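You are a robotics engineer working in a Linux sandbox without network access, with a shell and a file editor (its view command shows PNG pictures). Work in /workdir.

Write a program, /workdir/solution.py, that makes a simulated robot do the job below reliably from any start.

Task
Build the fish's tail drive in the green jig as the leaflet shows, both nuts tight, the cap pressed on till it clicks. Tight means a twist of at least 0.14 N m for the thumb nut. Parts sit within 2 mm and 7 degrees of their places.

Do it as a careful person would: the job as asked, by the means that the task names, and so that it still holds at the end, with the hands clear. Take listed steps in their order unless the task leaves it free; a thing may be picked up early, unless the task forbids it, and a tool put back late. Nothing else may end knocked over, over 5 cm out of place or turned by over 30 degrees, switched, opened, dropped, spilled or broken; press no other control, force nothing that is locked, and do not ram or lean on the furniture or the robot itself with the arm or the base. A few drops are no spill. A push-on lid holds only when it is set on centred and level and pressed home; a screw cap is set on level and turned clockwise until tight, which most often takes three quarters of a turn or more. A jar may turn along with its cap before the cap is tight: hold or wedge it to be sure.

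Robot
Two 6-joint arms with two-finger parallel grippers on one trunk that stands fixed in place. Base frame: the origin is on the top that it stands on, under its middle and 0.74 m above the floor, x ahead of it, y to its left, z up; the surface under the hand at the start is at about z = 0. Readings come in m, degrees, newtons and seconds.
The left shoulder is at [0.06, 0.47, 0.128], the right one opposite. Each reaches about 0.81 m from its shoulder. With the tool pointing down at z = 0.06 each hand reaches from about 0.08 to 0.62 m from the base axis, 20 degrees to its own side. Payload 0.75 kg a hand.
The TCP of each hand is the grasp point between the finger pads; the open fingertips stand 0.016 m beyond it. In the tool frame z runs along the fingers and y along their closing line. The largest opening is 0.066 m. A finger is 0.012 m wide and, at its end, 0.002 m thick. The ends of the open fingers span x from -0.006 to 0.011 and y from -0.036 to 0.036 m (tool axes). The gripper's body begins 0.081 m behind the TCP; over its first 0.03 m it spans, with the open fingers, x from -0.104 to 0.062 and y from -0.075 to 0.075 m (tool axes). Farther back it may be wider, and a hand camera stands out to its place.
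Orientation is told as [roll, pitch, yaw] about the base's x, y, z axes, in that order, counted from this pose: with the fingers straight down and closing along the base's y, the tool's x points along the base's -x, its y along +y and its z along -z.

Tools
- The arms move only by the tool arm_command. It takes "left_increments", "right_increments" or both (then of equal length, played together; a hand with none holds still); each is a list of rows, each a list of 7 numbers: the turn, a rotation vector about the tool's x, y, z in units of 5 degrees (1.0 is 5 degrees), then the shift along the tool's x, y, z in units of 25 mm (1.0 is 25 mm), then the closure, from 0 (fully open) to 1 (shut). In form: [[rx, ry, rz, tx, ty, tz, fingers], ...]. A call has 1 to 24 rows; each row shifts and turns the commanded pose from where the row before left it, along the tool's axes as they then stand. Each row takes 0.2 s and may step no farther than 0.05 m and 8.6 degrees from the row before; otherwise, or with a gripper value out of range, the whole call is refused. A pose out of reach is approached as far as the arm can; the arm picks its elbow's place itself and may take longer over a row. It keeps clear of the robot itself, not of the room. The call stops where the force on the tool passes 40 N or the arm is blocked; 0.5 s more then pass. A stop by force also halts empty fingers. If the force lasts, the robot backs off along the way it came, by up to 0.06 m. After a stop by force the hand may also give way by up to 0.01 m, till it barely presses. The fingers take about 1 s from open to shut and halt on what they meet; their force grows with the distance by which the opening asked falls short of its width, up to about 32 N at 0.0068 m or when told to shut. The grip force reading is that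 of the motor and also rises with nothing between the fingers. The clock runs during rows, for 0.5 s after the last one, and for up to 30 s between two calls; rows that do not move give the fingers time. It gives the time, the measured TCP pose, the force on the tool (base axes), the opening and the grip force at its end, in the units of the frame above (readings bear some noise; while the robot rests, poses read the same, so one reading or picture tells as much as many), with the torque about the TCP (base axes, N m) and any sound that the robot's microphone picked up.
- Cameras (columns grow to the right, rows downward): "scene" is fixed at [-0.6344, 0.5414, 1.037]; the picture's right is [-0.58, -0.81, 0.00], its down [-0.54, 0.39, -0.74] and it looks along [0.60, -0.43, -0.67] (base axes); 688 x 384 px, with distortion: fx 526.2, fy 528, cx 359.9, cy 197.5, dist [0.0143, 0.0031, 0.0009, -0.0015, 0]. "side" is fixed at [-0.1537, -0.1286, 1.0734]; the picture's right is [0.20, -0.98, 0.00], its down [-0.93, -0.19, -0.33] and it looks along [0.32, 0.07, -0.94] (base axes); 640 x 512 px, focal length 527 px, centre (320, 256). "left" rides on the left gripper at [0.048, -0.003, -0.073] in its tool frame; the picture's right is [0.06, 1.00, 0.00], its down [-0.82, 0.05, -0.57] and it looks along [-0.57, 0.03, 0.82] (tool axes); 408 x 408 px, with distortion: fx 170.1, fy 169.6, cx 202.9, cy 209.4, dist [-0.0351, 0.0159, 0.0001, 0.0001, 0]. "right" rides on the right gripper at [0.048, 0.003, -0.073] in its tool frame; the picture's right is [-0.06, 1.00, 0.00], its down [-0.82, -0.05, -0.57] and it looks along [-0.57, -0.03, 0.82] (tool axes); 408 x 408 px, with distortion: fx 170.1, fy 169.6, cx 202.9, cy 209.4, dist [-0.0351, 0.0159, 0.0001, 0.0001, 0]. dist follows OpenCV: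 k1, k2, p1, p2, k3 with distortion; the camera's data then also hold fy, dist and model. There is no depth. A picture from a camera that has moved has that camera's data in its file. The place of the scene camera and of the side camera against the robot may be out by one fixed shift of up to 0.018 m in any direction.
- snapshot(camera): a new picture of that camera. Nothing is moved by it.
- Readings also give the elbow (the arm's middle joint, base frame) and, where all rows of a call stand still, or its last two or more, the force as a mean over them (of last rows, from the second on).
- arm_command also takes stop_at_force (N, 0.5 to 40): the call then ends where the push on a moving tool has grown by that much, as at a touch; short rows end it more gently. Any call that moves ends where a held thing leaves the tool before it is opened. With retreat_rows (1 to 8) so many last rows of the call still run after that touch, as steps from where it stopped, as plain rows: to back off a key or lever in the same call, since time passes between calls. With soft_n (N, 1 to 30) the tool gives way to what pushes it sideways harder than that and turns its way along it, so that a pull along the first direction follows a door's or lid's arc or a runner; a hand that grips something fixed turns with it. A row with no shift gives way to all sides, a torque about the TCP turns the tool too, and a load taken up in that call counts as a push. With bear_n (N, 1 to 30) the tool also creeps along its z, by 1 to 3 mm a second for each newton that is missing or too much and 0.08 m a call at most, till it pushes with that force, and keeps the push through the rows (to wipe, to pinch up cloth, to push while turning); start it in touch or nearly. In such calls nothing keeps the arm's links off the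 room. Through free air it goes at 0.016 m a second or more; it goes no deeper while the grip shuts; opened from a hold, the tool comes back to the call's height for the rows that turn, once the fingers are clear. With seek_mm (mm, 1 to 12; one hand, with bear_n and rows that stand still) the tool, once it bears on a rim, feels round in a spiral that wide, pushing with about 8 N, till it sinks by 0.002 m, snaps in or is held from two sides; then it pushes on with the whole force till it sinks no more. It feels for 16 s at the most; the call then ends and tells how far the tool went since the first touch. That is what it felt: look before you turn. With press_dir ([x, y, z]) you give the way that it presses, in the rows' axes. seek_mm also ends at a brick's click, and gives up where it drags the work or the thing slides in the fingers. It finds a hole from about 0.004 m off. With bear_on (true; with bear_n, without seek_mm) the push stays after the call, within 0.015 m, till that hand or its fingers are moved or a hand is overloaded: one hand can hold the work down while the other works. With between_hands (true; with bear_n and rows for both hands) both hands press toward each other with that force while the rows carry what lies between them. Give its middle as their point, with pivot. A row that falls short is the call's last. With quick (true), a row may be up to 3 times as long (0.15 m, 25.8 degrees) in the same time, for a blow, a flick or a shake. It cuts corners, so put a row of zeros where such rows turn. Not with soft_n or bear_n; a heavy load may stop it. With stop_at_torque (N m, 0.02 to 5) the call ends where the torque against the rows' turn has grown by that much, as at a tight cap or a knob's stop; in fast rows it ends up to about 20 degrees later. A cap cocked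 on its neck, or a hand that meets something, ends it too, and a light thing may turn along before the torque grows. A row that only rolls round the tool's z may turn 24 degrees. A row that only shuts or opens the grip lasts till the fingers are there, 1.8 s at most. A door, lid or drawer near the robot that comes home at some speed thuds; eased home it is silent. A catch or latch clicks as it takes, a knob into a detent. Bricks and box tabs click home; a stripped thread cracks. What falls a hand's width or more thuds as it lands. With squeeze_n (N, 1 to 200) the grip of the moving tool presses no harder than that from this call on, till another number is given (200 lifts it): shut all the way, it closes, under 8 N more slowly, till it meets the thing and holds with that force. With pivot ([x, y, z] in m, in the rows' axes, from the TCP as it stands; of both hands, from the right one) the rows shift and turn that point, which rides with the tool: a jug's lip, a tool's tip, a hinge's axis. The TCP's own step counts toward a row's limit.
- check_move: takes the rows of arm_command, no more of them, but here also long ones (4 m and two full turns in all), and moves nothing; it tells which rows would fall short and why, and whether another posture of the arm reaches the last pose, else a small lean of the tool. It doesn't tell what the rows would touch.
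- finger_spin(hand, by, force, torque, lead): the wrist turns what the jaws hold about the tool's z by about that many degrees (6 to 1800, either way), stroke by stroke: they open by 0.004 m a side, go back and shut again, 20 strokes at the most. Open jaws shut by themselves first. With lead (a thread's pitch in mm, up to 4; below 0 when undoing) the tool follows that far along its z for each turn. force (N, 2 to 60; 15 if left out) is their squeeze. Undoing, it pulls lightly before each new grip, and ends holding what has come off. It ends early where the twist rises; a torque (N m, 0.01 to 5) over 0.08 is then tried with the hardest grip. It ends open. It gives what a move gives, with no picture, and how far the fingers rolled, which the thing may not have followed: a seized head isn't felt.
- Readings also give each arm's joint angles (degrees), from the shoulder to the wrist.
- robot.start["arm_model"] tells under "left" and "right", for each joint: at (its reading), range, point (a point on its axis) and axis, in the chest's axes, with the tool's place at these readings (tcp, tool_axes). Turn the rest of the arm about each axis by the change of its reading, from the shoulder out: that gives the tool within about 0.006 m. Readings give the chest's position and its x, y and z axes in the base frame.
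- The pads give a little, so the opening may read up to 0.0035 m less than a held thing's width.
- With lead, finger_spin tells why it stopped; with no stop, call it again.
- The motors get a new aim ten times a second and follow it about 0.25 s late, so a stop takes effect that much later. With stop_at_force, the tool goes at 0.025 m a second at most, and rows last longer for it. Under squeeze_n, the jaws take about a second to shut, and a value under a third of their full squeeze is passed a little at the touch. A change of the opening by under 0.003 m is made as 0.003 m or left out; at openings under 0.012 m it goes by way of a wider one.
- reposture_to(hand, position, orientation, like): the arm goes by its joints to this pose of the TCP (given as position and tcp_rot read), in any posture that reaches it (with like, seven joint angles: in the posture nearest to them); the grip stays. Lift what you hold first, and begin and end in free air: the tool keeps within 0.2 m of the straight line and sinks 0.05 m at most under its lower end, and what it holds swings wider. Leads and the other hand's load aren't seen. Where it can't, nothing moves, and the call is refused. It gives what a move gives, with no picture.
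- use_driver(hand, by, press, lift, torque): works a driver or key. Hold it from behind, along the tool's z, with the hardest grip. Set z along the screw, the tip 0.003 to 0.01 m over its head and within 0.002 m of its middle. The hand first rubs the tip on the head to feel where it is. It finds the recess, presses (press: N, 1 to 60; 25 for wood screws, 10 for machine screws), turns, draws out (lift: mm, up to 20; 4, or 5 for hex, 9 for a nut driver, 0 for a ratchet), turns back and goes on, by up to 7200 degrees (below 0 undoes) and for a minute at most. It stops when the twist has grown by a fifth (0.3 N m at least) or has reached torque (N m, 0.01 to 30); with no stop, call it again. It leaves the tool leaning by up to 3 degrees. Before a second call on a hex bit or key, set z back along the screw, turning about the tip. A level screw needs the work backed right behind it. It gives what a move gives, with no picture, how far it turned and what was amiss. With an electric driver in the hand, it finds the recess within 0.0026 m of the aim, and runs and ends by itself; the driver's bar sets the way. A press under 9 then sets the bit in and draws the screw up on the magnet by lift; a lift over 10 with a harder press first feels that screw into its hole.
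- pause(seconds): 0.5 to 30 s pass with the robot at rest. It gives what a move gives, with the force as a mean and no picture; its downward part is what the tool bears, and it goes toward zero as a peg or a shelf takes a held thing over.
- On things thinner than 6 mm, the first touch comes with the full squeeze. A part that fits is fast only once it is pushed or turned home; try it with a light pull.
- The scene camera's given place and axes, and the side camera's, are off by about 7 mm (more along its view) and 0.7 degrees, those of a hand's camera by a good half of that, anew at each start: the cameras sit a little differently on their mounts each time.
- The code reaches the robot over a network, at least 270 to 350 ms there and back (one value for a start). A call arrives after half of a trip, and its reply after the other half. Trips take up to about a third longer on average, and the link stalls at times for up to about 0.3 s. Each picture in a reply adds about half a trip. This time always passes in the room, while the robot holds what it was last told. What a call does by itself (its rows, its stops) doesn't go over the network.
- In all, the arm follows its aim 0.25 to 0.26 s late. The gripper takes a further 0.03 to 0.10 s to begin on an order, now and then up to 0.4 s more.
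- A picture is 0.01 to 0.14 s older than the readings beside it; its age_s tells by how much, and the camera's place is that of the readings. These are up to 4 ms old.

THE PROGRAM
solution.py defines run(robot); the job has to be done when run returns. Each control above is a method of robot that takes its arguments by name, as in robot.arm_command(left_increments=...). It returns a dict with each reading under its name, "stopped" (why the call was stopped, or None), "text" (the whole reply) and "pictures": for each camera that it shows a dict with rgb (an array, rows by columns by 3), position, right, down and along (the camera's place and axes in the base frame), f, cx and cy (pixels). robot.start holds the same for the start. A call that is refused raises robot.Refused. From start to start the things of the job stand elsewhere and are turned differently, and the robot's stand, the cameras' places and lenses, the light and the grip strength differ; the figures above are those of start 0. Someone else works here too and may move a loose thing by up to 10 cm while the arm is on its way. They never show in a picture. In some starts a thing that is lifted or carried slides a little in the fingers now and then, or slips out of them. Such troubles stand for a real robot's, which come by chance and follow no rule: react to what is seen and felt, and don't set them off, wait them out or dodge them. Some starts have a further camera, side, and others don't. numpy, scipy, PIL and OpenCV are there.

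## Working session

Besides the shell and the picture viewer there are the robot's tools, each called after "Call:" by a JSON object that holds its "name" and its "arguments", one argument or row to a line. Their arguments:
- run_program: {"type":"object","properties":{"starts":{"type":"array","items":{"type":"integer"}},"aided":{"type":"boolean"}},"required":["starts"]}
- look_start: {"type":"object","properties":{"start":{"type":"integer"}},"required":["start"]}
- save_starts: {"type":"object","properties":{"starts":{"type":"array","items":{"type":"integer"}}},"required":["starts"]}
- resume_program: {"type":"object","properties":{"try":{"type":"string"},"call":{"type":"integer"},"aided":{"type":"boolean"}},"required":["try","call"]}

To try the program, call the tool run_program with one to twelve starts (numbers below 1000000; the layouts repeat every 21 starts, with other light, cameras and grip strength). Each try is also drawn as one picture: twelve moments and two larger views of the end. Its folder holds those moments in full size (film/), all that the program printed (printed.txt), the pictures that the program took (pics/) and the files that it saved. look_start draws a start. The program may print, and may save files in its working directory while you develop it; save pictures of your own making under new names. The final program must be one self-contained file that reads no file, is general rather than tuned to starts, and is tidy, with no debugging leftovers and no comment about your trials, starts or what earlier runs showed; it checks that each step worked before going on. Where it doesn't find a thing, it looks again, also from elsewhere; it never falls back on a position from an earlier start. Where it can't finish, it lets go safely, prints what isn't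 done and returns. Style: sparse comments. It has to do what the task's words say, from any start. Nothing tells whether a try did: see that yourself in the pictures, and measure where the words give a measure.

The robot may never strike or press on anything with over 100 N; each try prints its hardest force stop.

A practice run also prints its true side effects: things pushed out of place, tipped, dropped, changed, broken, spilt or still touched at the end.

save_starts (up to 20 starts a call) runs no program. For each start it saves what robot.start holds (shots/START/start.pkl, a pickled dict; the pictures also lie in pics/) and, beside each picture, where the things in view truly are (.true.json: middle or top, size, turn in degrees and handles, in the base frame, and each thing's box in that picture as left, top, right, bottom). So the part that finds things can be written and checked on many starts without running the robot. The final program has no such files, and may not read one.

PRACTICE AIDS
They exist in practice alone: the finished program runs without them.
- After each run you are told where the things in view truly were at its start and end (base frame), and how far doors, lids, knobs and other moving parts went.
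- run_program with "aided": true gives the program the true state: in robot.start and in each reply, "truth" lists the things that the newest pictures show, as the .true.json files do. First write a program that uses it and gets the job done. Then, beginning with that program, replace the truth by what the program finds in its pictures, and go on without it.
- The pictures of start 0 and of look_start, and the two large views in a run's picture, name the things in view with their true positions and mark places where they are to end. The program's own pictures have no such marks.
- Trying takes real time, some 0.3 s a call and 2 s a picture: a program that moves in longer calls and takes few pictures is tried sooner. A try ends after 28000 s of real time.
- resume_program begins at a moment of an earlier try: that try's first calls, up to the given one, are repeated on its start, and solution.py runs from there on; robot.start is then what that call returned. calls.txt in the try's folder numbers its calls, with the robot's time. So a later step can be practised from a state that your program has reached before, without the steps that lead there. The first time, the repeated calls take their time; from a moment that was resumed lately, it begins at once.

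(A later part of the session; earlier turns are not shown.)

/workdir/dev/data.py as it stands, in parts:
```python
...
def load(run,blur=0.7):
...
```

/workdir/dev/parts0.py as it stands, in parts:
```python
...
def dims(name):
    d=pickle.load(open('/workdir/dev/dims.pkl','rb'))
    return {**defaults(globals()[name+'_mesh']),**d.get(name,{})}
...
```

```bash
cd /workdir; cat src/h_sight.py src/i_space.py src/j_survey.py
```

```text
# ---------------------------------------------------------------- sight

def doubt(across, height, tilt, yaw):
    return np.array([across * MM, across * MM, height * MM, tilt * DEG, tilt * DEG, yaw * DEG])


class Body:
    """Meshes that move as one. Its pose is in the base frame, or in the tool's while it is held."""

    def __init__(self, members, pose, sigma=None, held=False):
        self.members = members if isinstance(members, list) else [(members, np.eye(4))]
        self.pose, self.sigma, self.held = pose, sigma, held


def look(arm):
    try:
        reply = arm.rig.robot.snapshot(camera=arm.hand)
    except arm.rig.robot.Refused as refusal:
        raise Trouble(f'no picture: {refusal}') from None
    view = View(reply['pictures'][arm.hand])
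    view.arm, view.q, view.gap = arm, arm.q, arm.gap
    return register(view)


def register(view):
    """Gives the view what is known by now of its arm and camera."""
    arm = view.arm
    view.tool = arm.true(view.q)
    view.pose, view.blur = view.tool @ arm.mount, arm.blur
    if arm.table is not getattr(view, 'table', None):
        view.table, view.maps = arm.table, {}
    quads = np.concatenate([apply(T, mesh.faces) for mesh, T in zip(FINGERS, finger_poses(arm.mount, view.gap))])
    index, _ = raster(view, quads, (0, 0, view.w, view.h), 1)
    view.free = cv2.erode((index == 0).astype(np.float32), np.ones((5, 5), np.uint8))
    return view


def finger_poses(mount, gap):
    return [inv(mount) @ shift(y=side * gap / 2) for side in (1, -1)]


def calibrate_camera(arm, views):
    """Finds how the camera sits, and how sharp it is, from the fingers in its pictures."""
    sigma, nominal = doubt(3, 5, 0.35, 0.35), arm.mount

    def mount(x):
        return shift(*x[:3]) @ nominal @ pose(turn(x[3:]))

    def likeness(x):
        return np.mean([match.share(0) + match.share(1) for match in (shot.match(x) for shot in shots)])

    shots = [Shot(view, FINGERS, lambda x, gap=view.gap: finger_poses(mount(x), gap), (0, 1), (0, 130, view.w, 270))
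             for view in views]
    x = max((fit([shot], sigma, None, (16, 11, 7, 4, 2))[0] for shot in shots), key=likeness)
    x = fit(shots, sigma, x, (2, 1))[0]
    scores = {}
    for blur in (0.5, 0.75, 1.0, 1.3, 1.7):
        for view in views:
            view.blur = blur
        scores[blur] = likeness(x)
    arm.mount, arm.blur = mount(x), max(scores, key=scores.get)
    return scores[arm.blur] / 2


class Sighting:
    """Fits bodies, and the tool's own small error, to a view. Only the first `framed` bodies set the window."""

    def __init__(self, view, bodies, framed=1, tool=doubt(0.7, 0.7, 0.2, 0.2), coarse=(), scales=(2, 1)):
        self.view, self.bodies = view, bodies
        self.meshes = [mesh for body in bodies for mesh, _ in body.members] + FINGERS
        self.firsts = np.cumsum([0] + [len(body.members) for body in bodies])
        loose = [body for body in bodies if body.sigma is not None]
        self.slots = [7 + 6 * loose.index(body) if body in loose else None for body in bodies]
        self.sigma = np.concatenate([tool, [1.5 * MM]] + [body.sigma for body in loose])
        self.shot = Shot(view, self.meshes, self.poses, range(self.firsts[framed]))
        self.x, self.H = np.zeros(len(self.sigma)), None
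        if coarse:
            self.shot.view = painted(view, self.meshes[:self.firsts[framed]])
            self.refine(coarse)
            self.shot.view = view
        self.refine(scales)

    def refine(self, scales):
        self.x, self.H = fit([self.shot], self.sigma, self.x, scales)

    def placed(self, k, x=None):
        x = self.x if x is None else x
        slot = self.slots[k]
        return self.bodies[k].pose @ twist(x[slot:slot + 6]) if slot else self.bodies[k].pose

    def poses(self, x):
        mount = self.view.arm.mount
        eyes = inv(self.view.tool @ twist(x[:6]) @ mount), inv(mount)
        frames = [eyes[body.held] @ self.placed(k, x) for k, body in enumerate(self.bodies)]
        return [T @ local for T, body in zip(frames, self.bodies) for _, local in body.members] \
            + finger_poses(mount, self.view.gap + x[6])

    def seen(self, k=0):
        """The body's pose as this arm would have it from here."""
        return self.view.tool @ inv(self.view.tool @ twist(self.x[:6])) @ self.placed(k)

    def share(self, k=0, member=0):
        return self.shot.last.share(self.firsts[k] + member) if self.shot.last else 0.0

    def spread(self, k=0):
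        slot = self.slots[k]
        return np.sqrt(np.diag(np.linalg.inv(self.H + np.diag(self.sigma ** -2.0))))[slot:slot + 6]

    def tool_weight(self):
        """Whitens the error of the tool's pose as the picture alone tells it."""
        H = self.H + np.diag(np.r_[np.zeros(6), self.sigma[6:] ** -2.0])
        H = H[:6, :6] - H[:6, 6:] @ np.linalg.solve(H[6:, 6:], H[6:, :6])
        spread = np.linalg.inv(H / 4 + np.diag(doubt(50, 50, 10, 10) ** -2.0)) + np.diag(doubt(0.2, 0.2, 0.06, 0.06) ** 2)
        return np.linalg.inv(np.linalg.cholesky(spread))


def coarse_scales(view, body):
    mesh = body.members[0][0]
    where = (view.tool @ body.pose if body.held else body.pose)[:3, 3]
    size = norm(mesh.high - mesh.low) * view.f / norm(view.pose[:3, 3] - where)
    return sorted({int(np.clip(size / parts, 2, 12)) for parts in (18, 36)}, reverse=True)


class Calibration:
    """The arms' errors and the jig's pose, from all sightings of the jig."""

    def __init__(self, arms, jig):
        self.arms, self.first, self.jig = arms, jig, jig
        self.x, self.records = np.zeros(3 + 18 * len(arms)), {}
        self.sigma = np.r_[0.05, 0.05, 0.3, np.tile(ARM_ERRORS, len(arms))]
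        self.spread = np.diag(self.sigma ** 2)

    def add(self, sighting, jig):
        """Takes a sighting in which the jig was held fixed at that pose."""
        view = sighting.view
        self.records[view.arm.hand, view.q.tobytes()] = \
            view.arm, view.q, inv(jig) @ view.tool @ twist(sighting.x[:6]), sighting.tool_weight()

    def slots(self, arm):
        return np.r_[:3, 3 + 18 * self.arms.index(arm) + np.arange(18)]

    def in_jig(self, arm, q, x):
        return inv(self.first @ flat(x[0], x[1], 0, x[2])) @ arm.true(q, x[3:])

    def solve(self, rounds=3):
        for _ in range(rounds):
            H, g = np.diag(self.sigma ** -2.0), -self.x / self.sigma ** 2
            for arm, q, T, weight in self.records.values():
                slots = self.slots(arm)
                r, J = jacobian(lambda x: weight @ untwist(inv(T) @ self.in_jig(arm, q, x)), self.x[slots])
                trust = 1 / (1 + r @ r / 12)
                H[np.ix_(slots, slots)] += trust * J.T @ J
                g[slots] -= trust * J.T @ r
            self.spread = np.linalg.inv(H)
            self.x = self.x + self.spread @ g
        self.jig = self.first @ flat(self.x[0], self.x[1], 0, self.x[2])
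        for arm in self.arms:
            arm.errors = self.x[self.slots(arm)[3:]]

    def tool_doubt(self, arm, q):
        """How far the tool may be from where it is reckoned, against the jig."""
        slots = self.slots(arm)
        T = self.in_jig(arm, q, self.x[slots])
        J = jacobian(lambda x: untwist(inv(T) @ self.in_jig(arm, q, x)), self.x[slots])[1]
        return np.hypot(np.sqrt(np.diag(J @ self.spread[np.ix_(slots, slots)] @ J.T)), doubt(0.4, 0.4, 0.15, 0.15))


def blobs(view, paint, height):
    """Outlines on a level at that height of the patches of one paint."""
    mask = (paint_map(view, paint) * view.free > 0.5).astype(np.uint8)
    count, labels = cv2.connectedComponents(cv2.morphologyEx(mask, cv2.MORPH_CLOSE, np.ones((3, 3), np.uint8)))
    v, u = np.nonzero(labels)
    rays = np.c_[(u - view.cx) / view.f, (v - view.cy) / view.f, np.ones(len(u))] @ view.pose[:3, :3].T
    fall = -rays[:, 2] / np.linalg.norm(rays, axis=1)
    depth = (view.pose[2, 3] - height) / np.maximum(-rays[:, 2], 1e-3)
    spots, areas = view.pose[:2, 3] + rays[:, :2] * depth[:, None], (depth / view.f) ** 2 / np.maximum(-rays[:, 2], 1e-3)
    order = np.argsort(labels[v, u], kind='stable')
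    for k in np.split(order, np.flatnonzero(np.diff(labels[v, u][order])) + 1):
        if len(k) >= 4 and fall[k].mean() > 0.5:
            yield spots[k], areas[k].sum()


def visible(view, body):
    """The part of a body that lies in the picture and is not hidden by the fingers."""
    local = apply(inv(view.pose) @ body.pose, body.members[0][0].cloud)
    u, v = view.project(local).round().clip(-1, 9999).astype(int).T
    inside = (local[:, 2] > 0.02) & (u >= 0) & (v >= 0) & (u < view.w) & (v < view.h)
    return view.free[v[inside], u[inside]].sum() / len(local)


# ---------------------------------------------------------------- free space

FLOOR = 0.068
TIP = 15.8 * MM
# Rails, hand camera, rear bracket and wrist, as corners in the tool frame.
HAND = [(-32, -77, -112, 32, 77, -79), (25, -15, -100, 63, 15, -62), (-106, -28, -170, -20, 28, -92),
        (-35, -35, -230, 35, 35, -110)]
FINGER = [(-4.5, 0, 8, 10, 5, 16), (-8, 0, -2, 12, 9.5, 8), (-13, 0, -16, 15, 16, -2), (-21, 0, -38, 19, 26, -16),
          (-26, 4, -84, 28, 26, -38)]


def column(x, y, radius, z0, z1):
    return np.concatenate([lift(circle(radius, 14, x, y), z) for z in np.arange(z0, z1 + 0.001, 0.015)])


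def box_distance(points, low, high):
    outside = np.maximum(np.maximum(low[:, None] - points, points - high[:, None]), 0)
    return np.sqrt((outside ** 2).sum(2).min()) if len(points) else 1.0


def line_distance(points, a, b):
    along = np.clip((points - a) @ (b - a) / ((b - a) @ (b - a)), 0, 1)
    return np.sqrt(((points - a - along[:, None] * (b - a)) ** 2).sum(1).min())


class Space:
    """Clearance of one arm, with its jaws at some gap and what they hold, from a cloud of obstacles."""

    def __init__(self, arm, clouds, gap, load=None):
        self.arm, self.load = arm, load
        other = arm.rig.other(arm)
        T, _, joints = other.chain.links(other.q)
        limbs = [np.linspace(a, b, 12) for a, b in zip(joints[1:], [*joints[2:], T[:3, 3]])]
        self.limbs = np.concatenate(limbs)
        post = [column(0, 0, 0.05, 0, 0.03), column(0, 0, 0.025, 0.045, 0.55)]
        self.points = np.concatenate([*post, *clouds])
        self.tall = self.points[self.points[:, 2] > 0.08]
        self.foot = column(*arm.chain.base[:2], 0.07, 0, 0.15)
        fingers = np.array(FINGER) * MM + np.array([0, 1, 0, 0, 1, 0]) * gap / 2
        boxes = np.concatenate([np.array(HAND) * MM, fingers, fingers[:, [0, 4, 2, 3, 1, 5]] * [1, -1, 1, 1, -1, 1]])
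        self.low, self.high = boxes[:, :3], boxes[:, 3:]

    def clearance(self, q):
        T, _, joints = self.arm.chain.links(q + self.arm.errors[:6])
        local = apply(inv(T), np.concatenate([self.points, self.foot]))
        near = local[(np.abs(local[:, :2]) < 0.16).all(1) & (local[:, 2] < 0.06)]
        gaps = [box_distance(near, self.low, self.high),
                box_distance(apply(inv(T), self.limbs), self.low, self.high) - 0.11,
                line_distance(self.tall, joints[1], joints[2]) - 0.055,
                line_distance(self.tall, joints[2], joints[4]) - 0.035]
        if self.load:
            mesh, grip = self.load
            gaps.append(box_distance(apply(inv(grip), local), mesh.low[None], mesh.high[None]))
        return min(gaps)

    def lowest(self, T):
        ends = [apply(T, [[0, 0.04, TIP], [0, -0.04, TIP]])]
        if self.load:
            ends.append(apply(T @ self.load[1], self.load[0].points))
        return np.concatenate(ends)[:, 2].min()

    def passable(self, q0, q1, margin, floor):
        count = int(np.abs((q1 - q0) * [0.5, 0.5, 0.4, 0.2, 0.2, 0.12]).sum() / 0.015) + 1
        parts = (np.arange(count) + 1) / count
        return all(self.clearance(q) > margin and self.lowest(self.arm.true(q)) > floor
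                   for q in (q0 + (q1 - q0) * part for part in parts[np.argsort(parts * 7.3 % 1)]))

    def route(self, q0, q1, margin=0.02):
        """Joint readings that lead from q0 to q1 round the obstacles, or None."""
        margin = min(margin, 0.85 * self.clearance(q0), 0.85 * self.clearance(q1))
        floor = min(FLOOR, *(self.lowest(self.arm.true(q)) for q in (q0, q1))) - 0.006
        if self.passable(q0, q1, margin, floor):
            return [q1]
        weight = np.array([0.5, 0.4, 0.3, 0.2, 0.2, 0.06])
        random = np.random.default_rng(0)
        trees = [([q0], [-1]), ([q1], [-1])]
        for attempt in range(700):
            q = self.waypoint(q0, q1, random, min(1.0, 0.25 + attempt / 150))
            if q is None or self.clearance(q) < margin:
                continue
            joined = []
            for nodes, parents in trees:
                order = np.argsort([norm((q - node) * weight) for node in nodes])
                parent = next((k for k in order[:3] if self.passable(nodes[k], q, margin, floor)), None)
                if parent is not None:
                    nodes.append(q)
                    parents.append(parent)
                    joined.append(len(nodes) - 1)
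            if len(joined) == 2:
                halves = []
                for (nodes, parents), k in zip(trees, joined):
                    halves.append([])
                    while k >= 0:
                        halves[-1].append(nodes[k])
                        k = parents[k]
                return self.shortened(halves[0][::-1] + halves[1][1:], margin, floor)
        return None

    def waypoint(self, q0, q1, random, stray):
        part = random.choice([0.0, 1.0, random.random(), random.random()])
        q = q0 + (q1 - q0) * part
        q[5] += random.normal() * stray
        T = self.arm.true(q)
        place = T[:3, 3] + np.r_[random.normal(size=2) * 0.1 * stray, random.random() * 0.25 * stray ** 0.5]
        q = self.arm.joints(pointing_down(place, heading(T)), q)
        return q if q is not None and place[2] < 0.32 and q[2] > 0.2 and q[4] > 0.3 else None

    def shortened(self, path, margin, floor):
        kept = [0]
        while kept[-1] < len(path) - 1:
            kept.append(next(k for k in range(len(path) - 1, kept[-1], -1)
                             if k == kept[-1] + 1 or self.passable(path[kept[-1]], path[k], margin, floor)))
        return [path[k] for k in kept[1:]]

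    def above(self, T):
        """That pose, lifted to the height for travel."""
        return shift(z=max(FLOOR - self.lowest(T), 0)) @ T

    def go(self, goal, speed=0.15):
        """Up, across and down to a pose."""
        arm = self.arm
        over = self.above(goal)
        q1 = arm.joints(over)
        if q1 is None:
            raise Trouble(f'out of the {arm.hand} arm\'s reach')
        if self.lowest(arm.tool) < FLOOR - 0.008:
            arm.straight(self.above(arm.tool))
        arm.sync()
        path = self.route(arm.q, q1)
        if path is None:
            raise Trouble(f'no way for the {arm.hand} arm')
        for q in path:
            arm.follow([q], speed)
        if over[2, 3] > goal[2, 3] + MM:
            arm.straight(goal)


# ---------------------------------------------------------------- survey

# Places and headings, for the left arm, from which its half of the table is looked at.
STATIONS = [(0.22, 0.39, -90), (0.31, 0.30, -20), (0.22, 0.24, -90), (0.09, 0.22, -175), (0.20, 0.10, -110),
            (0.28, 0.12, 20)]
HIGH = 0.24


class Table:
    """Knows where things are, and moves the arms among them."""

    def __init__(self, robot):
        self.rig = Rig(robot)
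        self.arms = self.rig.arms
        self.things, self.views, self.calibration = {}, [], None

    def side(self, arm):
        return np.sign(arm.chain.base[1])

    def space(self, arm, gap=None, without=()):
        clouds = [apply(T, MESH[name.split()[0]].cloud) for name, T in self.things.items()
                  if name not in without and not (arm.load and arm.load[0] == name)]
        load = arm.load and (MESH[arm.load[0].split()[0]], arm.load[1])
        return Space(arm, clouds, arm.gap if gap is None else gap, load)

    def park(self, arm):
        home = pointing_down(arm.chain.base + [0.2, 0, 0.13], 0)
        if norm(arm.tool[:3, 3] - home[:3, 3]) > 0.03:
            self.space(arm).go(home, 0.2)

    def use(self, arm):
        self.park(self.rig.other(arm))
        return arm

    def tour(self, arm, stations):
        views = []
        for x, y, yaw in stations:
            goal = pointing_down((x, self.side(arm) * y, HIGH), self.side(arm) * yaw * DEG)
            self.space(arm).go(goal, 0.2)
            views.append(look(arm))
        self.views += views
        return views

    def find_jig(self, view):
        mesh, best = MESH['jig'], None
        for spots, area in blobs(view, 'green', 0.01):
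            if 0.005 < area < 0.025 and norm(spots.mean(0)) < 0.36:
                long = np.linalg.eigh(np.cov(spots.T))[1][:, 1]
                guess = flat(*spots.mean(0), 0, np.arctan2(long[1], long[0]))
                sighting = self.sight_jig(view, search(view, mesh, guess, 0.03, 60 * DEG)[0][1], doubt(15, 15, 3, 3))
                if sighting and (not best or sighting.share() > best.share()):
                    best = sighting
        return best

    def sight_jig(self, view, T, sigma):
        body = Body(MESH['jig'], T)
        if visible(view, body) < 0.45:
            return None
        sighting = Sighting(view, [body], tool=sigma, coarse=coarse_scales(view, body), scales=(3, 2, 1))
        return sighting if sighting.share() > 0.5 else None

    def calibrate_by(self, view):
        """Adds a view of the empty jig to the calibration."""
        known = self.calibration
        sigma = known and known.tool_doubt(view.arm, view.q)
        if known and norm(sigma[3:]) < 1.5 * DEG:
            sighting = self.sight_jig(register(view), known.jig, 3 * sigma)
        else:
            sighting = self.find_jig(register(view))
        if sighting:
            jig = sighting.bodies[0].pose
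            self.calibration = known = known or Calibration(self.arms, jig)
            known.add(sighting, jig @ flat(0, 0, 0, np.pi * (abs(wrap(yaw_of(jig) - yaw_of(known.jig))) > np.pi / 2)))
            known.solve()
            self.things['jig'] = known.jig
        return sighting

    def survey(self):
        for arm in self.arms:
            arm.sync()
            self.space(arm).go(shift(z=HIGH - arm.tool[2, 3]) @ arm.tool)
        for arm in self.arms[::-1]:
            views = self.tour(self.use(arm), STATIONS)
            calibrate_camera(arm, views[:4])
            arm.table = table_tone([register(view) for view in views])
            for view in views[::-1]:
                self.calibrate_by(view)

    def circle_jig(self, arm):
        """Close looks at the jig with the wrist turned many ways."""
        jig = self.things['jig'][:3, 3]
        toward = np.arctan2(*(jig - arm.chain.base)[1::-1])
        for angle, z in ((-140, 0.15), (-70, 0.11), (0, 0.14), (70, 0.11), (140, 0.15)):
            yaw = toward + angle * DEG
            goal = pointing_down(jig + spin(yaw) @ [0.01, 0, z], yaw)
            q, space = arm.joints(goal), self.space(arm)
            if q is not None and space.clearance(q) > 0.025:
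                space.go(goal)
                self.views.append(look(arm))
                self.calibrate_by(self.views[-1])
```

```bash
cd /workdir; cat dev/harness.py dev/lib.py dev/models0.py dev/parts0.py dev/shape.py dev/data.py dev/f_small.py dev/sheet.py dev/c2.py; python3 -c "
import pickle;d=pickle.load(open('dev/dims.pkl','rb'))
for k,v in d.items(): print(k,{a:round(float(b),2) for a,b in v.items()})"
```

```text
# dev logging around the real code
exec(open('/workdir/dev/lib.py').read()); exec(open('/workdir/dev/parts0.py').read())
U=np.r_[[1e3]*3,[1/DEG]*3]
LOG=[]; NOTE=['']; CALLS=[0]
class Spy:
    def __init__(s,robot): s.r=robot; s.start=robot.start; s.Refused=robot.Refused; s.truth=robot.start.get('truth'); s.time=robot.start['time']
    def __getattr__(s,name):
        f=getattr(s.r,name)
        def call(**kw):
            CALLS[0]+=1
            r=f(**kw)
            if name=='snapshot': s.picture=r['pictures'][kw['camera']]; s.truth=r.get('truth') or s.truth
            s.time=r.get('time',s.time)
            return r
        return call
_look=look
def look(arm):
    v=_look(arm); r=arm.rig.robot; v.n=len(LOG)
    LOG.append(dict(pic=r.picture,hand=arm.hand,q=arm.q,gap=arm.gap,truth=r.truth,note=NOTE[0],call=CALLS[0],load=arm.load)); return v
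def draw(s,name=None,k=2):
    v=s.view; a=overlay(v,list(zip(s.meshes,s.poses(s.x))),(0,0,408,408),k,0.7,'%d %s'%(v.n,NOTE[0]),0.45)
    cv2.imwrite(name or 'ov_%03d.jpg'%v.n,a)
def dump(job):
    pickle.dump(dict(log=LOG,start=job.rig.robot.start,arms={a.hand:dict(errors=a.errors,mount=a.mount,blur=a.blur,table=a.table) for a in job.arms},things=job.things),open('log.pkl','wb'))
def save_state(job,name):
    c=job.calibration
    st=dict(arms=[{k:v for k,v in vars(a).items() if k!='rig'} for a in job.arms],
            job={k:v for k,v in vars(job).items() if k not in('rig','arms','views','calibration') and not callable(v)},
            cal={**{k:v for k,v in vars(c).items() if k not in('arms','records')},'records':{k:(v[0].hand,*v[1:]) for k,v in c.records.items()}})
    for a in st['arms']: a['chain']=vars(a['chain'])
    pickle.dump(st,open('state_%s.pkl'%name,'wb')); print('STATE',name,'call',CALLS[0],'t=%.0f'%job.rig.robot.time)
def load_state(job,path):
    st=pickle.load(open(path,'rb'))
    for a,d in zip(job.arms,st['arms']):
        d=dict(d); vars(a.chain).update(d.pop('chain')); vars(a).update(d); a.take(job.rig.robot.start)
    vars(job).update(st['job']); c=job.calibration=Calibration(job.arms,st['cal']['first']); vars(c).update(st['cal'])
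    c.records={k:(job.arms[v[0]=='right'],*v[1:]) for k,v in c.records.items()}
import glob,pickle,sys,time,inspect
sys.path.insert(0,'/workdir/dev')
from sheet import *
for _f in sorted(glob.glob('/workdir/src/*.py')): exec(compile(open(_f).read(),_f,'exec'))
np.set_printoptions(precision=2,suppress=True,linewidth=200)
def snaps(run): return [l for l in pickle.load(open(sorted(glob.glob('/workdir/runs/%s*/log.pkl'%run))[0],'rb'))['log'] if l['tag']=='snap']
def truth_pose(l,name,near=None):
    c=[t for t in l['truth'] if t['name']==name]
    if near is not None: c.sort(key=lambda t:norm(np.array(t['centre'][:2])-near))
    t=c[0]; return flat(t['centre'][0],t['centre'][1],t['foot_top_z'][0],t['yaw']*DEG)
def overlay(view,bodies,window,k=4,gam=0.6,lab=None,alpha=0.6):
    x0,y0,w,h=window
    a=crop(view.rgb.clip(0,255),x0,y0,w,h,k,gam,lab)
    quads=np.concatenate([apply(T,m.faces) for m,T in bodies])
    idx,_=raster(view,quads,window,k)
    labs=np.r_[0,np.concatenate([1+1000*i+np.argmax(m.shading>0.999,1) for i,(m,T) in enumerate(bodies)])][idx]
    e=np.zeros(idx.shape,bool); e[:,:-1]|=labs[:,:-1]!=labs[:,1:]; e[:-1]|=labs[:-1]!=labs[1:]
    a[e]=(a[e]*(1-alpha)+alpha*np.array([0,255,255])).astype('uint8')
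    return a
# parametric models for offline measurement
def jig_mesh(L=90,W=37,H=6,wx=80.6,wy=26.6,t=5,wh=11,wl=56,tl=112,tw=12,th=3,sx=102,sr=4.5,sh=4.5):
    m=Mesh('green')
    m.box('plate',-L,L,-W,W,0,H)
    for s in (-1,1):
        m.box('wall%d'%s,s*wx,s*(wx+t),-wy-t,wy+t,H,wh)
        for k in (-1,1): m.box('wall%d'%s,s*wl,s*wx,k*wy,k*(wy+t),H,wh)
        m.box('tab%d'%s,s*L,s*tl,-tw,tw,0,th)
    m.paint='none'
    for s in (-1,1): m.lathe('screw%d'%s,s*sx,0,[(sr,th),(sr,sh)])
    return m.finish()
def chassis_mesh(L=80,W=26,H=3,rl=30,rt=3,rh=12,px=71,pr=6,ph=27,sr=3,sh=47,c1=-12,c2=7,c3=34,p1r=1.6,p1h=12,b2r=3.5,b2h=10,p2h=19,b3r=3.8,b3h=16,p3h=25,
                 qx=46,qy=9,qr=1.7,qh=20,m0=-59,m1=-28,my=10.6,mt=2.5,mh=12,ml=6,mh2=9,gy=4,mh1=9):
    m=Mesh('grey')
    m.box('plate',-L,L,-W,W,0,H)
    for k in (-1,1):
        m.box('rail%d'%k,-rl,rl,k*W,k*(W-rt),H,rh)
        m.lathe('post%d'%k,k*px,0,[(pr,H),(pr,ph)])
        m.lathe('stop',qx,k*qy,[(qr,H),(qr,qh)],12)
        m.box('side',m0,m0+ml,k*my,k*(my+mt),H,mh2)
        m.box('side',m1-ml,m1,k*my,k*(my+mt),H,mh2)
        m.box('front',m1,m1+mt,k*gy,k*(my+mt),H,mh1)
    m.box('back',m0-mt,m0,-my-mt,my+mt,H,mh)
    m.lathe('boss2',c2,0,[(b2r,H),(b2r,b2h)])
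    m.lathe('boss3',c3,0,[(b3r,H),(b3r,b3h)])
    for i,(c,a,b) in enumerate(((c1,H,p1h),(c2,b2h,p2h),(c3,b3h,p3h))):
        m.lathe('pin%d'%i,c,0,[(p1r,a),(p1r,b-0.8),(p1r-0.6,b)],12)
    m.paint='steel'
    for k in (-1,1): m.lathe('stud%d'%k,k*px,0,[(sr,ph),(sr,sh-0.8),(sr-0.8,sh)])
    return m.finish()
def along_x(outline,x,z): return np.c_[np.full(len(outline),float(x)),outline[:,0],outline[:,1]+z]
def motor_mesh(x0=-19.5,x1=-15.5,x2=9.5,x3=13.5,x4=19.5,R=10,h=7.5,Re=9.7,he=7.2,pr=2.9):
    def sec(R,h):
        a=np.arcsin(h/R)*np.array([-1,-1/3,1/3,1]); s=R*np.c_[np.cos(a),np.sin(a)]; return np.r_[s,-s]
    m=Mesh('red'); m.loft('end',[along_x(sec(Re,he),x,7.5) for x in (x0,x1)])
    m.paint='steel'; m.loft('can',[along_x(sec(R,h),x,7.5) for x in (x1,x2)])
    m.loft('shaft',[along_x(circle(1,6),x,7.5) for x in (x2,x3)])
    m.paint='brass'; m.loft('pinion',[along_x(circle(pr,10),x,7.5) for x in (x3,x4)])
    return m.finish()
def gear_mesh(paint,teeth,root,tip,h,top,pr,pt,bore,ph=0.0):
    m=Mesh(paint)
    def wheel(name,o,root,z0,z1,bore):
        m.band(name+' teeth',lift(o,z0),lift(o,z1))
        for k in range(0,len(o),4): m.quad(name,lift(o[k:k+4],z1))
        inner=np.stack([o[0::4],o[3::4]],1).reshape(-1,2)
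        m.band(name,lift(inner,z1),lift(shrunk(inner,bore),z1))
        return shrunk(inner,bore)
    wheel('wheel',toothed(root,tip,teeth),root,0,h,3)
    b=wheel('pinion',toothed(pr,pt,10)@spin(ph*DEG*5)[:2,:2].T,pr,h,top,bore)
    m.band('bore',lift(b,top),lift(b,0),True)
    return m.finish()
def crown_mesh(teeth=28,root=9.8,tip=11.5,h=4,top=16,pr=3.2,pt=4.7,bore=1.8,ph=0.0): return gear_mesh('white',teeth,root,tip,h,top,pr,pt,bore,ph)
def middle_mesh(teeth=32,root=11.8,tip=13.5,h=4,top=15,pr=3.2,pt=4.7,bore=1.8,ph=0.0): return gear_mesh('blue',teeth,root,tip,h,top,pr,pt,bore,ph)
def sector_mesh(root=22,tip=24,pitch=7.2,h=4,hr=5,hh=18,sq=3.2,sh=26,pr=2,top=34,tl=14,tw=2,th=4,ap=0.0):
    m=Mesh('red')
    o=-toothed(root,tip,360/pitch,-4,9)
    loop=np.r_[o,[(ap,0)]]
    m.band('teeth',lift(loop,0),lift(loop,h))
    for k in range(0,len(o),4):
        m.quad('sector',lift(o[k:k+4],h)); m.quad('sector',lift([(ap,0),o[k],o[k+3],o[min(k+4,len(o)-1)]],h))
    m.lathe('hub',0,0,[(hr,0),(hr,hh)])
    m.box('tail',0,tl,-tw,tw,0,th)
    m.box('square',-sq,sq,-sq,sq,hh,sh)
    m.lathe('peg',0,0,[(pr,sh),(pr,top-.6),(pr-.6,top)],12)
    return m.finish()
def nut_mesh(R=9.5,top=16,low=5,cr=6,br=3,ch=0.8):
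    m=Mesh('brass')
    m.lathe('collar',0,0,[(cr,0),(cr,low)])
    m.band('knurl',lift(circle(R,24),low),lift(circle(R,24),top),True)
    m.band('top',lift(circle(R,24),top),lift(circle(br+ch,24),top))
    m.paint='none'
    m.band('sink',lift(circle(br+ch,24),top),lift(circle(br,24),top-ch),True)
    m.band('bore',lift(circle(br,24),top-ch),lift(circle(br,24),0),True)
    return m.finish()
def cap_mesh(R=7,top=13,ch=0.5):
    m=Mesh('blue'); m.lathe('cap',0,0,[(R,0),(R,top-ch),(R-ch,top)],24); return m.finish()
def arm_mesh(L=90,W=16,H=8,sq=3.6,px=36,pr=2,top=22):
    m=Mesh('white'); m.pierced('bar',L,W,H,[(0,sq*np.array([(1,1),(-1,1),(-1,-1),(1,-1.)]))])
    for k in (-1,1): m.lathe('peg%d'%k,k*px,0,[(pr,H),(pr,top-.6),(pr-.6,top)],12)
    return m.finish()
def bridge_mesh(L=160,W=24,H=6,px=71,r=3.7,c=34,R=7):
    m=Mesh('black'); m.pierced('bar',L,W,H,[(-px,circle(r,16)),(c,circle(R,16)),(px,circle(r,16))]); return m.finish()
def rest_mesh(L=57.5,t=10,W=25,H=12,sw=8,sh=11):
    m=Mesh('wood')
    for k in (-1,1): m.box('foot%d'%k,k*L,k*(L-t),-W,W,0,H)
    m.box('spine',t-L,L-t,-sw,sw,0,sh); return m.finish()
def stand_mesh(L=55,W=30,H=12,px=36,pr=1.8,top=24):
    m=Mesh('wood'); m.box('block',-L,L,-W,W,0,H); m.paint='none'
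    for k in (-1,1): m.lathe('pin',k*px,0,[(pr,H),(pr,top)],8)
    return m.finish()
def fin_mesh(L=45,W=6,b0=16,b1=24,px=36,sr=4.5,ax=100,az=165,bx=-100,bz=135,nx=-10,nz=112,fa=42,fb=-42,t=1.0,ux=45,uz=135,vx=-55,vz=122):
    m=Mesh('orange'); m.box('bar',-L,L,-W,W,b0,b1)
    for k in (-1,1): m.lathe('socket%d'%k,k*px,0,[(sr,0),(sr,b0)])
    o=[(0,b1),(fa,b1),(ax,az),(ux,uz),(nx,nz),(vx,vz),(bx,bz),(fb,b1)]
    m.loft('sail',[np.array([(x,y,z) for x,z in o]) for y in (t,-t)])
    return m.finish()
# dev stand-in for the frozen part meshes
exec(open('/workdir/dev/shape.py').read()); exec(open('/workdir/dev/models0.py').read())
def dims(name):
    d=pickle.load(open('/workdir/dev/dims.pkl','rb'))
    return {**defaults(globals()[name+'_mesh']),**d.get(name,{})}
def leaflet_mesh(L=210,W=96,H=265):
    m=Mesh('white'); m.loft('card',[np.array([(x,-W,0),(x,W,0),(x,1,H),(x,-1,H)]) for x in (-L,L)]); return m.finish()
MESH={n:globals()[n+'_mesh'](**dims(n)) for n in 'jig chassis motor crown middle sector nut cap arm bridge rest stand fin leaflet'.split()}
TRUE={'drive chassis':('chassis',0),'drive motor':('motor',0),'crown gear':('crown',0),'middle gear':('middle',0),'sector gear':('sector',0),'gear bridge':('bridge',0),'fin arm':('arm',90),'tail fin':('fin',90),'thumb nut':('nut',0),'shaft cap':('cap',0),'leaflet':('leaflet',0),'fin stand':('stand',0),'bridge rest':('rest',0)}
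def true_things(truth):
    out={}
    for t in truth:
        if t['name'] not in TRUE: continue
        n,a=TRUE[t['name']]
        if n=='nut' and 'nut' in out: n='nut 2'
        out[n]=flat(*t['centre'][:2],t['foot_top_z'][0],(t['yaw']+a)*DEG)
    return out
# offline fit of mesh dimensions; shots: dict(view, bodies(meshes,x)->[(mesh,T)], x, sigma, window or framed)
def defaults(f): return {k:v.default for k,v in inspect.signature(f).parameters.items()}
def win(s,meshes,scale):
    if 'window' in s: return s['window']
    b=s['bodies'](meshes,s['x'])
    return s['view'].window(np.concatenate([apply(b[i][1],b[i][0].points) for i in s.get('framed',(0,))]),5*scale+2)
def pose_J(m,s,meshes):
    x=s['x']; placed=[T for _,T in s['bodies'](meshes,x)]
    moved=[[T for _,T in s['bodies'](meshes,x+1e-6*e)] for e in np.eye(len(x))]
    J=np.zeros((3*len(m.used),len(x)),np.float32)
    for body,T in enumerate(placed):
        D=np.array([mm[body]@inv(T)-np.eye(4) for mm in moved])/1e-6
        chain=np.stack([D[:,0,3],D[:,1,3],D[:,2,3],D[:,2,1],D[:,0,2],D[:,1,0]])
        if np.abs(chain).max()>1e-4: J+=m.slopes(body)@chain.astype(np.float32)
    return J
def shape_fit(build,p,free,shots,scale=1,rounds=4,d=0.2,sig=1.5,fine=4,verbose=True):
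    p=dict(p); p0=dict(p); n=len(free)
    for it in range(rounds):
        meshes=build(**p)
        alt=[[build(**{**p,k:p[k]+sg*d*scale}) for sg in (1,-1)] for k in free]
        H=np.eye(n)/sig**2; g=-np.array([p[k]-p0[k] for k in free])/sig**2; back=[]
        for s in shots:
            w=win(s,meshes,scale); m=Match(s['view'],s['bodies'](meshes,s['x']),w,scale,fine); s['m']=m
            Jx=pose_J(m,s,meshes); Js=np.zeros((len(Jx),n),np.float32); idx=m.index
            for j,pair in enumerate(alt):
                ims=[]
                for mm in pair:
                    quads=np.concatenate([apply(T,me.faces) for me,T in s['bodies'](mm,s['x'])])
                    if len(quads)!=len(m.owner)-1: ims=None; print('count',free[j]); break
                    ix,_=raster(s['view'],quads,m.window,fine/scale+1e-9); ims.append(m.alike[ix])
                if ims is None: continue
                yy,xx=np.nonzero(ims[0]!=ims[1]); dc=m.colours[ims[0][yy,xx]]-m.colours[ims[1][yy,xx]]
                im=np.zeros((m.h*m.w,3),np.float32); np.add.at(im,yy//fine*m.w+xx//fine,dc/fine**2)
                Js[:,j]=m.band_pass(im.reshape(m.h,m.w,3),m.sigma).ravel()/(2*d*scale)
            W=np.repeat(m.weight,3)/(m.noise**2*40); e=m.error.ravel()
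            pr=np.asarray(s['sigma'],float)**-2
            A=(Jx.T*W)@Jx+np.diag(pr); B=(Jx.T*W)@Js; a=(Jx.T*W)@e-pr*s['x']
            Ai=np.linalg.inv(A)
            H+=(Js.T*W)@Js-B.T@Ai@B; g+=(Js.T*W)@e-B.T@Ai@a; back.append((Ai,a,B))
        dp=np.linalg.solve(H,g) if n else np.zeros(0)
        for j,k in enumerate(free): p[k]+=1.2*dp[j]
        for s,(Ai,a,B) in zip(shots,back): s['x']=s['x']+1.2*Ai@(a-B@dp)
        if verbose: print(it,'step %.2f'%(np.abs(dp).max() if n else 0),'share',np.array([s['m'].share(0) for s in shots]),flush=True)
    if n and verbose:
        sd=np.sqrt(np.diag(np.linalg.inv(H))); print(', '.join('%s=%.2f(%.2f)'%(k,p[k],sd[j]) for j,k in enumerate(free)))
    return p
def show(build,p,shots,k=4,cols=3,size=None,both=False,gam=0.6):
    meshes=build(**p); ims=[]
    for i,s in enumerate(shots):
        w=win(s,meshes,1); b=s['bodies'](meshes,s['x'])
        if size: w=(int(np.clip(w[0]+w[2]//2-size[0]//2,0,408-size[0])),int(np.clip(w[1]+w[3]//2-size[1]//2,0,408-size[1])),*size)
        if both: ims.append(crop(s['view'].rgb.clip(0,255),*w,k,gam,i))
        ims.append(overlay(s['view'],b,w,k,gam,i,0.5))
    sheet(ims,cols)
exec(open('/workdir/dev/lib.py').read()); exec(open('/workdir/dev/shape.py').read()); exec(open('/workdir/dev/models0.py').read())
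from kin import rpy
import os
_m={}
def tool_of(l): h=l['h']; return pose(rpy(l['s'][h+'_tcp_rot']),l['s'][h+'_position'])
def fingers(M,g): return [(FINGERS[0],inv(M)@shift(y=g/2)),(FINGERS[1],inv(M)@shift(y=-g/2))]
def load(run,blur=0.7):
    f='/workdir/dev/cache_%s.pkl'%run
    S=snaps(run); cache=pickle.load(open(f,'rb')) if os.path.exists(f) else {}
    for l in S: l['v']=View(l['pic'],blur); l['v'].pose=l['v'].given
    for h in set(l['h'] for l in S):
        L=[l for l in S if l['h']==h]; M0=inv(tool_of(L[0]))@L[0]['v'].given
        if h not in cache:
            best=None
            for l in L[:4]:
                sh=Shot(l['v'],FINGERS,lambda x:[T for _,T in fingers(shift(*x[:3])@M0@pose(turn(x[3:])),l['s'][h+'_finger_gap'])],(0,1),(0,130,408,270))
                x,H=fit([sh],[.003,.003,.005]+[.006]*3,None,(16,11,7,4,2,1),10); s=sh.last.share(0)+sh.last.share(1)
                if best is None or s>best[0]: best=(s,x)
            x=best[1]; print(run,h,best); cache[h]=shift(*x[:3])@M0@pose(turn(x[3:]))
        for l in L:
            v=l['v']; l['M']=cache[h]; v.pose=v.given@inv(M0)@cache[h]; l['fingers']=fingers(cache[h],l['s'][h+'_finger_gap'])
            idx,_=raster(v,np.concatenate([apply(T,m.faces) for m,T in l['fingers']]),(0,0,408,408),1)
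            v.free=cv2.erode((idx==0).astype(np.float32),np.ones((5,5),np.uint8))
        t=table_tone([l['v'] for l in L])
        for l in L: l['v'].table=t
    pickle.dump(cache,open(f,'wb'))
    return S
def make_shots(L,meshes,guess,sweep=24*DEG,reach=0.02,sigma=(.006,)*3+(.04,.04,.1),scales=(2,1),rel=None,coarse=(3,),scan=None):
    shots=[]
    for l in L:
        v=l['v']; g=guess(l); sc,T=search(v,meshes[0],g,reach,sweep)[0]
        T0=inv(v.pose)@T; R=rel or [np.eye(4)]*len(meshes)
        s=dict(view=v,l=l,T0=T0,x=np.zeros(6),sigma=sigma,bodies=lambda m,x,T0=T0,l=l:[(k,T0@twist(x)@r) for k,r in zip(m,R)]+l['fingers'])
        sh=Shot(v,meshes+FINGERS,lambda x:[T for _,T in s['bodies'](meshes,x)])
        sh.view=painted(v,meshes); x,H=fit([sh],sigma,None,coarse); sh.view=v
        if scan is not None:
            w=sh.frame(x); e=np.eye(6)[5]; gains=[sh.match(x+a*e,1,w).gain() for a in scan]; x=x+scan[int(np.argmax(gains))]*e
        s['x'],H=fit([sh],sigma,x,scales); print('%.2f'%sc,(T[:3,3]-g[:3,3])*1e3,'%.1f'%(wrap(yaw_of(T)-yaw_of(g))/DEG),s['x'][:3]*1e3,s['x'][3:]/DEG,'%.2f'%sh.last.share(0))
        shots.append(s)
    return shots
def save(name,p):
    f='/workdir/dev/dims.pkl'; d=pickle.load(open(f,'rb')) if os.path.exists(f) else {}
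    d[name]=p; pickle.dump(d,open(f,'wb'))
def dims(name):
    f='/workdir/dev/dims.pkl'; d=pickle.load(open(f,'rb')) if os.path.exists(f) else {}
    return {**defaults(globals()[name+'_mesh']),**d.get(name,{})}
exec(open('/workdir/dev/data.py').read())
name=sys.argv[1]; B=load('007'); A=load('004'); C=load('008_start1',1.3)
cfg=dict(motor=(B[0:8],'drive motor',['x0','x4']),crown=(B[8:11]+A[6:9],'crown gear',['teeth','tip','top']),middle=(A[9:10]+C[0:4],'middle gear',['teeth','tip','top']),
 sector=(B[16:26],'sector gear',['top']),nut=(B[26:29],'thumb nut',['R']),cap=(C[4:7],'shaft cap',['R']),arm=(B[36:41],'fin arm',['L']))
L,nm,fixed=cfg[name]; p=dims(name)
for a in sys.argv[2:]: k,v=a.split('='); p[k]=float(v) if k!='teeth' else int(v)
f=globals()[name+'_mesh']; build=lambda **p:[f(**p)]
g=lambda l:truth_pose(l,nm,(.254,.013))@flat(0,0,0,90*DEG if name=='arm' else 0)
sweep={'motor':24*DEG,'sector':2*np.pi,'arm':24*DEG}.get(name,0)
shots=make_shots(L,build(**p),g,sweep,sigma=(.004,)*3+(.03,.03,1),scan=np.arange(-8,8,1.5)*DEG if name in('crown','middle') else None,scales=(1,) if name in('crown','middle') else (2,1))
free=[k for k in p if k not in fixed]
if name not in('crown','middle'): p=shape_fit(build,p,free,shots,2,4,d=0.15,fine=6)
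p=shape_fit(build,p,free,shots,1,8,fine=6)
save(name,p)
import sheet as _s
show(build,p,shots[:10],*( (3,4,(160,150)) if name=='arm' else (5,6,(64,72))),both=True); os.rename('/workdir/v/a.png','/workdir/v/%s.png'%name)
import cv2,numpy as np
def sheet(ims,cols,out='/workdir/v/a.png'):
    h,w=ims[0].shape[:2]
    ims=list(ims)+[np.zeros_like(ims[0])]*(-len(ims)%cols)
    cv2.imwrite(out,np.vstack([np.hstack(ims[i:i+cols]) for i in range(0,len(ims),cols)]))
def crop(rgb,x0,y0,w,h,k,gam=0.7,lab=None):
    a=rgb[y0:y0+h,x0:x0+w,::-1]; a=(255*(a/255.)**gam).astype('uint8')
    a=cv2.resize(a,None,fx=k,fy=k,interpolation=cv2.INTER_CUBIC)
    if lab is not None: cv2.putText(a,str(lab),(5,20),0,0.7,(0,255,255),2)
    return a
def grid(a,x0,y0,k,step=20):
    for x in range(-(-x0//step)*step,x0+int(a.shape[1]/k),step):
        X=int((x-x0+.5)*k); cv2.line(a,(X,0),(X,8),(0,255,255)); cv2.putText(a,str(x),(X-12,20),0,0.4,(0,255,255))
        for y in range(-(-y0//step)*step,y0+int(a.shape[0]/k),step):
            Y=int((y-y0+.5)*k); cv2.circle(a,(X,Y),1,(0,255,255),-1)
    for y in range(-(-y0//step)*step,y0+int(a.shape[0]/k),step):
        Y=int((y-y0+.5)*k); cv2.putText(a,str(y),(2,Y+4),0,0.4,(0,255,255))
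    return a
exec(open('/workdir/dev/data.py').read())
from scipy.optimize import least_squares
def prep(run):
    O=pickle.load(open('/workdir/dev/cal_%s.pkl'%run,'rb')); D=pickle.load(open('/workdir/runs/%s/log.pkl'%run,'rb')); st=D['start']
    K={h:Chain(st['arm_model'][h],st['chest position']) for h in ('left','right')}
    moves=[D['log'][i-1] for i,l in enumerate(D['log']) if l['tag']=='snap']
    for o,mv in zip(O,moves):
        k=K[o['h']]; o['read']=pose(rpy(o['s'][o['h']+'_tcp_rot']),o['s'][o['h']+'_position']); o['q']=k.refine(o['read'],np.array(o['s'][o['h']+'_joint angles'])[JOINTS]*DEG); o['tau']=k.torques(o['q']); o['qc']=mv['q']; o['dir']=np.sign(mv['q']-mv['q0']); o['dq']=mv['q']-mv['q0']
    return O,K
def solve(O,K,use,show=False):
    obs=[(o,nm) for o in O for nm in o['r'] if o['r'][nm][2]>.5]
    sg=dict(off=np.full(6,3*DEG),sag=np.array([0,.3,.3,1,1,0])*DEG,mount=np.r_[[.001]*3,[.3*DEG]*3],back=np.full(6,.3*DEG),base=np.r_[[.003]*3,[.5*DEG]*2,0],sgn=np.array([0,1,1,1,1,0])*.5*DEG,gain=np.full(6,.01),sin=np.full(6,.5*DEG),cos=np.full(6,.5*DEG))
    def unpack(x):
        P={h:{k:np.zeros(6) for k in sg} for h in K}; i=7
        for h in K:
            for k in use: P[h][k]=x[i:i+6]*sg[k]; i+=6
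        return P
    def res(x,raw=False):
        P=unpack(x); W={'jig':flat(.175+x[0]*.01,.04+x[1]*.01,0,90*DEG+x[2]*.05),'chassis':flat(.125+x[3]*.0003,.258+x[4]*.0003,0,-125*DEG+x[5]*.005)}; r=[]
        for o,nm in obs:
            p=P[o['h']]; q=o['q']+p['off']+p['sag']*o['tau']+p['back']*o['dir']+p['sgn']*np.tanh(o['tau']/.1)+p['gain']*o['q']+p['sin']*np.sin(o['q'])+p['cos']*np.cos(o['q']); b=K[o['h']].base
            C=shift(*b)@twist(p['base'])@shift(*-b)@K[o['h']].tool(q)@twist(p['mount'])@o['M']
            T,H=o['r'][nm][:2]; T=T.copy(); T[:3,3]*=1+(x[6]*.005 if nm=='jig' else 0)
            e=untwist(inv(T)@inv(C)@W[nm])
            if raw: r.append(e); continue
            r.append(np.linalg.solve(np.linalg.cholesky(4*np.linalg.inv(H)+np.diag(np.r_[[.0003]*3,[.1*DEG]*3]**2)),e))
        return np.array(r) if raw else np.r_[np.concatenate(r),x]
    o=least_squares(res,np.zeros(7+12*len(use)),loss='soft_l1'); r=res(o.x,True)
    near=np.array([norm(a['r'][nm][0][:3,3])<.27 and nm=='jig' for a,nm in obs])
    print(use,'cost %.0f'%o.cost,'rms near',np.sqrt((r[near]**2).mean(0))*([1e3]*3+[1/DEG]*3),'far',np.sqrt((r[~near]**2).mean(0))*([1e3]*3+[1/DEG]*3),'jig',o.x[[0,1]]*10+[175,40],o.x[2]*.05/DEG,'scale',o.x[6]*.005*100)
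    if show==2:
        for (a,nm),e in zip(obs,r):
            T,H=a['r'][nm][:2]; print(a['h'],nm,'%.3f'%norm(T[:3,3]),e*([1e3]*3+[1/DEG]*3),'sd',np.sqrt(np.diag(np.linalg.inv(H)))*([1e3]*3+[1/DEG]*3),'%.2f'%a['r'][nm][2])
    if show:
        for h,p in unpack(o.x).items():
            for k in use: print('   ',h,k,p[k]*(([1e3]*3+[1/DEG]*3) if k in('mount','base') else 100 if k=='gain' else 1/DEG))
if __name__=='__main__':
  for run in ('011_start4','011_start25','011_start46'):
    O,K=prep(run); print(run)
    solve(O,K,['off']); solve(O,K,['off','sag','mount'],True); solve(O,K,['off','sag','mount','back','base','sgn'],True); solve(O,K,['off','sag','mount','back','sin','cos'],True)
chassis {'L': 80.0, 'W': 26.05, 'H': 2.38, 'rl': 29.63, 'rt': 2.87, 'rh': 10.88, 'px': 71.02, 'pr': 5.58, 'ph': 27.23, 'sr': 2.83, 'sh': 45.13, 'c1': -12.53, 'c2': 7.51, 'c3': 34.41, 'p1r': 1.99, 'p1h': 14.3, 'b2r': 4.33, 'b2h': 9.96, 'p2h': 22.32, 'b3r': 4.29, 'b3h': 17.08, 'p3h': 27.47, 'qx': 47.41, 'qy': 8.51, 'qr': 1.8, 'qh': 22.82, 'm0': -61.04, 'm1': -30.67, 'my': 10.7, 'mt': 2.57, 'mh': 10.2, 'ml': 6.19, 'mh2': 9.53, 'gy': 4.72, 'mh1': 9.99}
jig {'L': 91.25, 'W': 37.72, 'H': 8.92, 'wx': 80.6, 'wy': 26.8, 't': 5.73, 'wh': 14.35, 'wl': 50.1, 'tl': 113.28, 'tw': 12.05, 'th': 3.6, 'sx': 103.52, 'sr': 4.61, 'sh': 6.3}
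motor {'x0': -19.5, 'x1': -15.3, 'x2': 9.7, 'x3': 13.76, 'x4': 19.5, 'R': 10.26, 'h': 7.96, 'Re': 9.95, 'he': 7.42, 'pr': 3.08}
sector {'root': 21.2, 'tip': 23.31, 'pitch': 8.04, 'h': 3.87, 'hr': 6.45, 'hh': 18.16, 'sq': 4.03, 'sh': 24.96, 'pr': 2.43, 'top': 34.0, 'tl': 16.99, 'tw': 2.95, 'th': 3.7, 'ap': 5.99}
nut {'R': 9.5, 'top': 14.59, 'low': 4.29, 'cr': 6.8, 'br': 2.98, 'ch': 0.78}
cap {'R': 7.0, 'top': 10.94, 'ch': 0.01}
arm {'L': 90.0, 'W': 16.02, 'H': 8.69, 'sq': 4.17, 'px': 36.91, 'pr': 2.16, 'top': 22.48}
crown {'teeth': 28.0, 'root': 11.7, 'tip': 13.6, 'h': 5.5, 'top': 16.5, 'pr': 4.4, 'pt': 5.6, 'bore': 2.2, 'ph': -0.85}
middle {'teeth': 32.0, 'root': 13.5, 'tip': 15.5, 'h': 4.2, 'top': 15.5, 'pr': 4.4, 'pt': 5.6, 'bore': 2.2, 'ph': 1.38}
```

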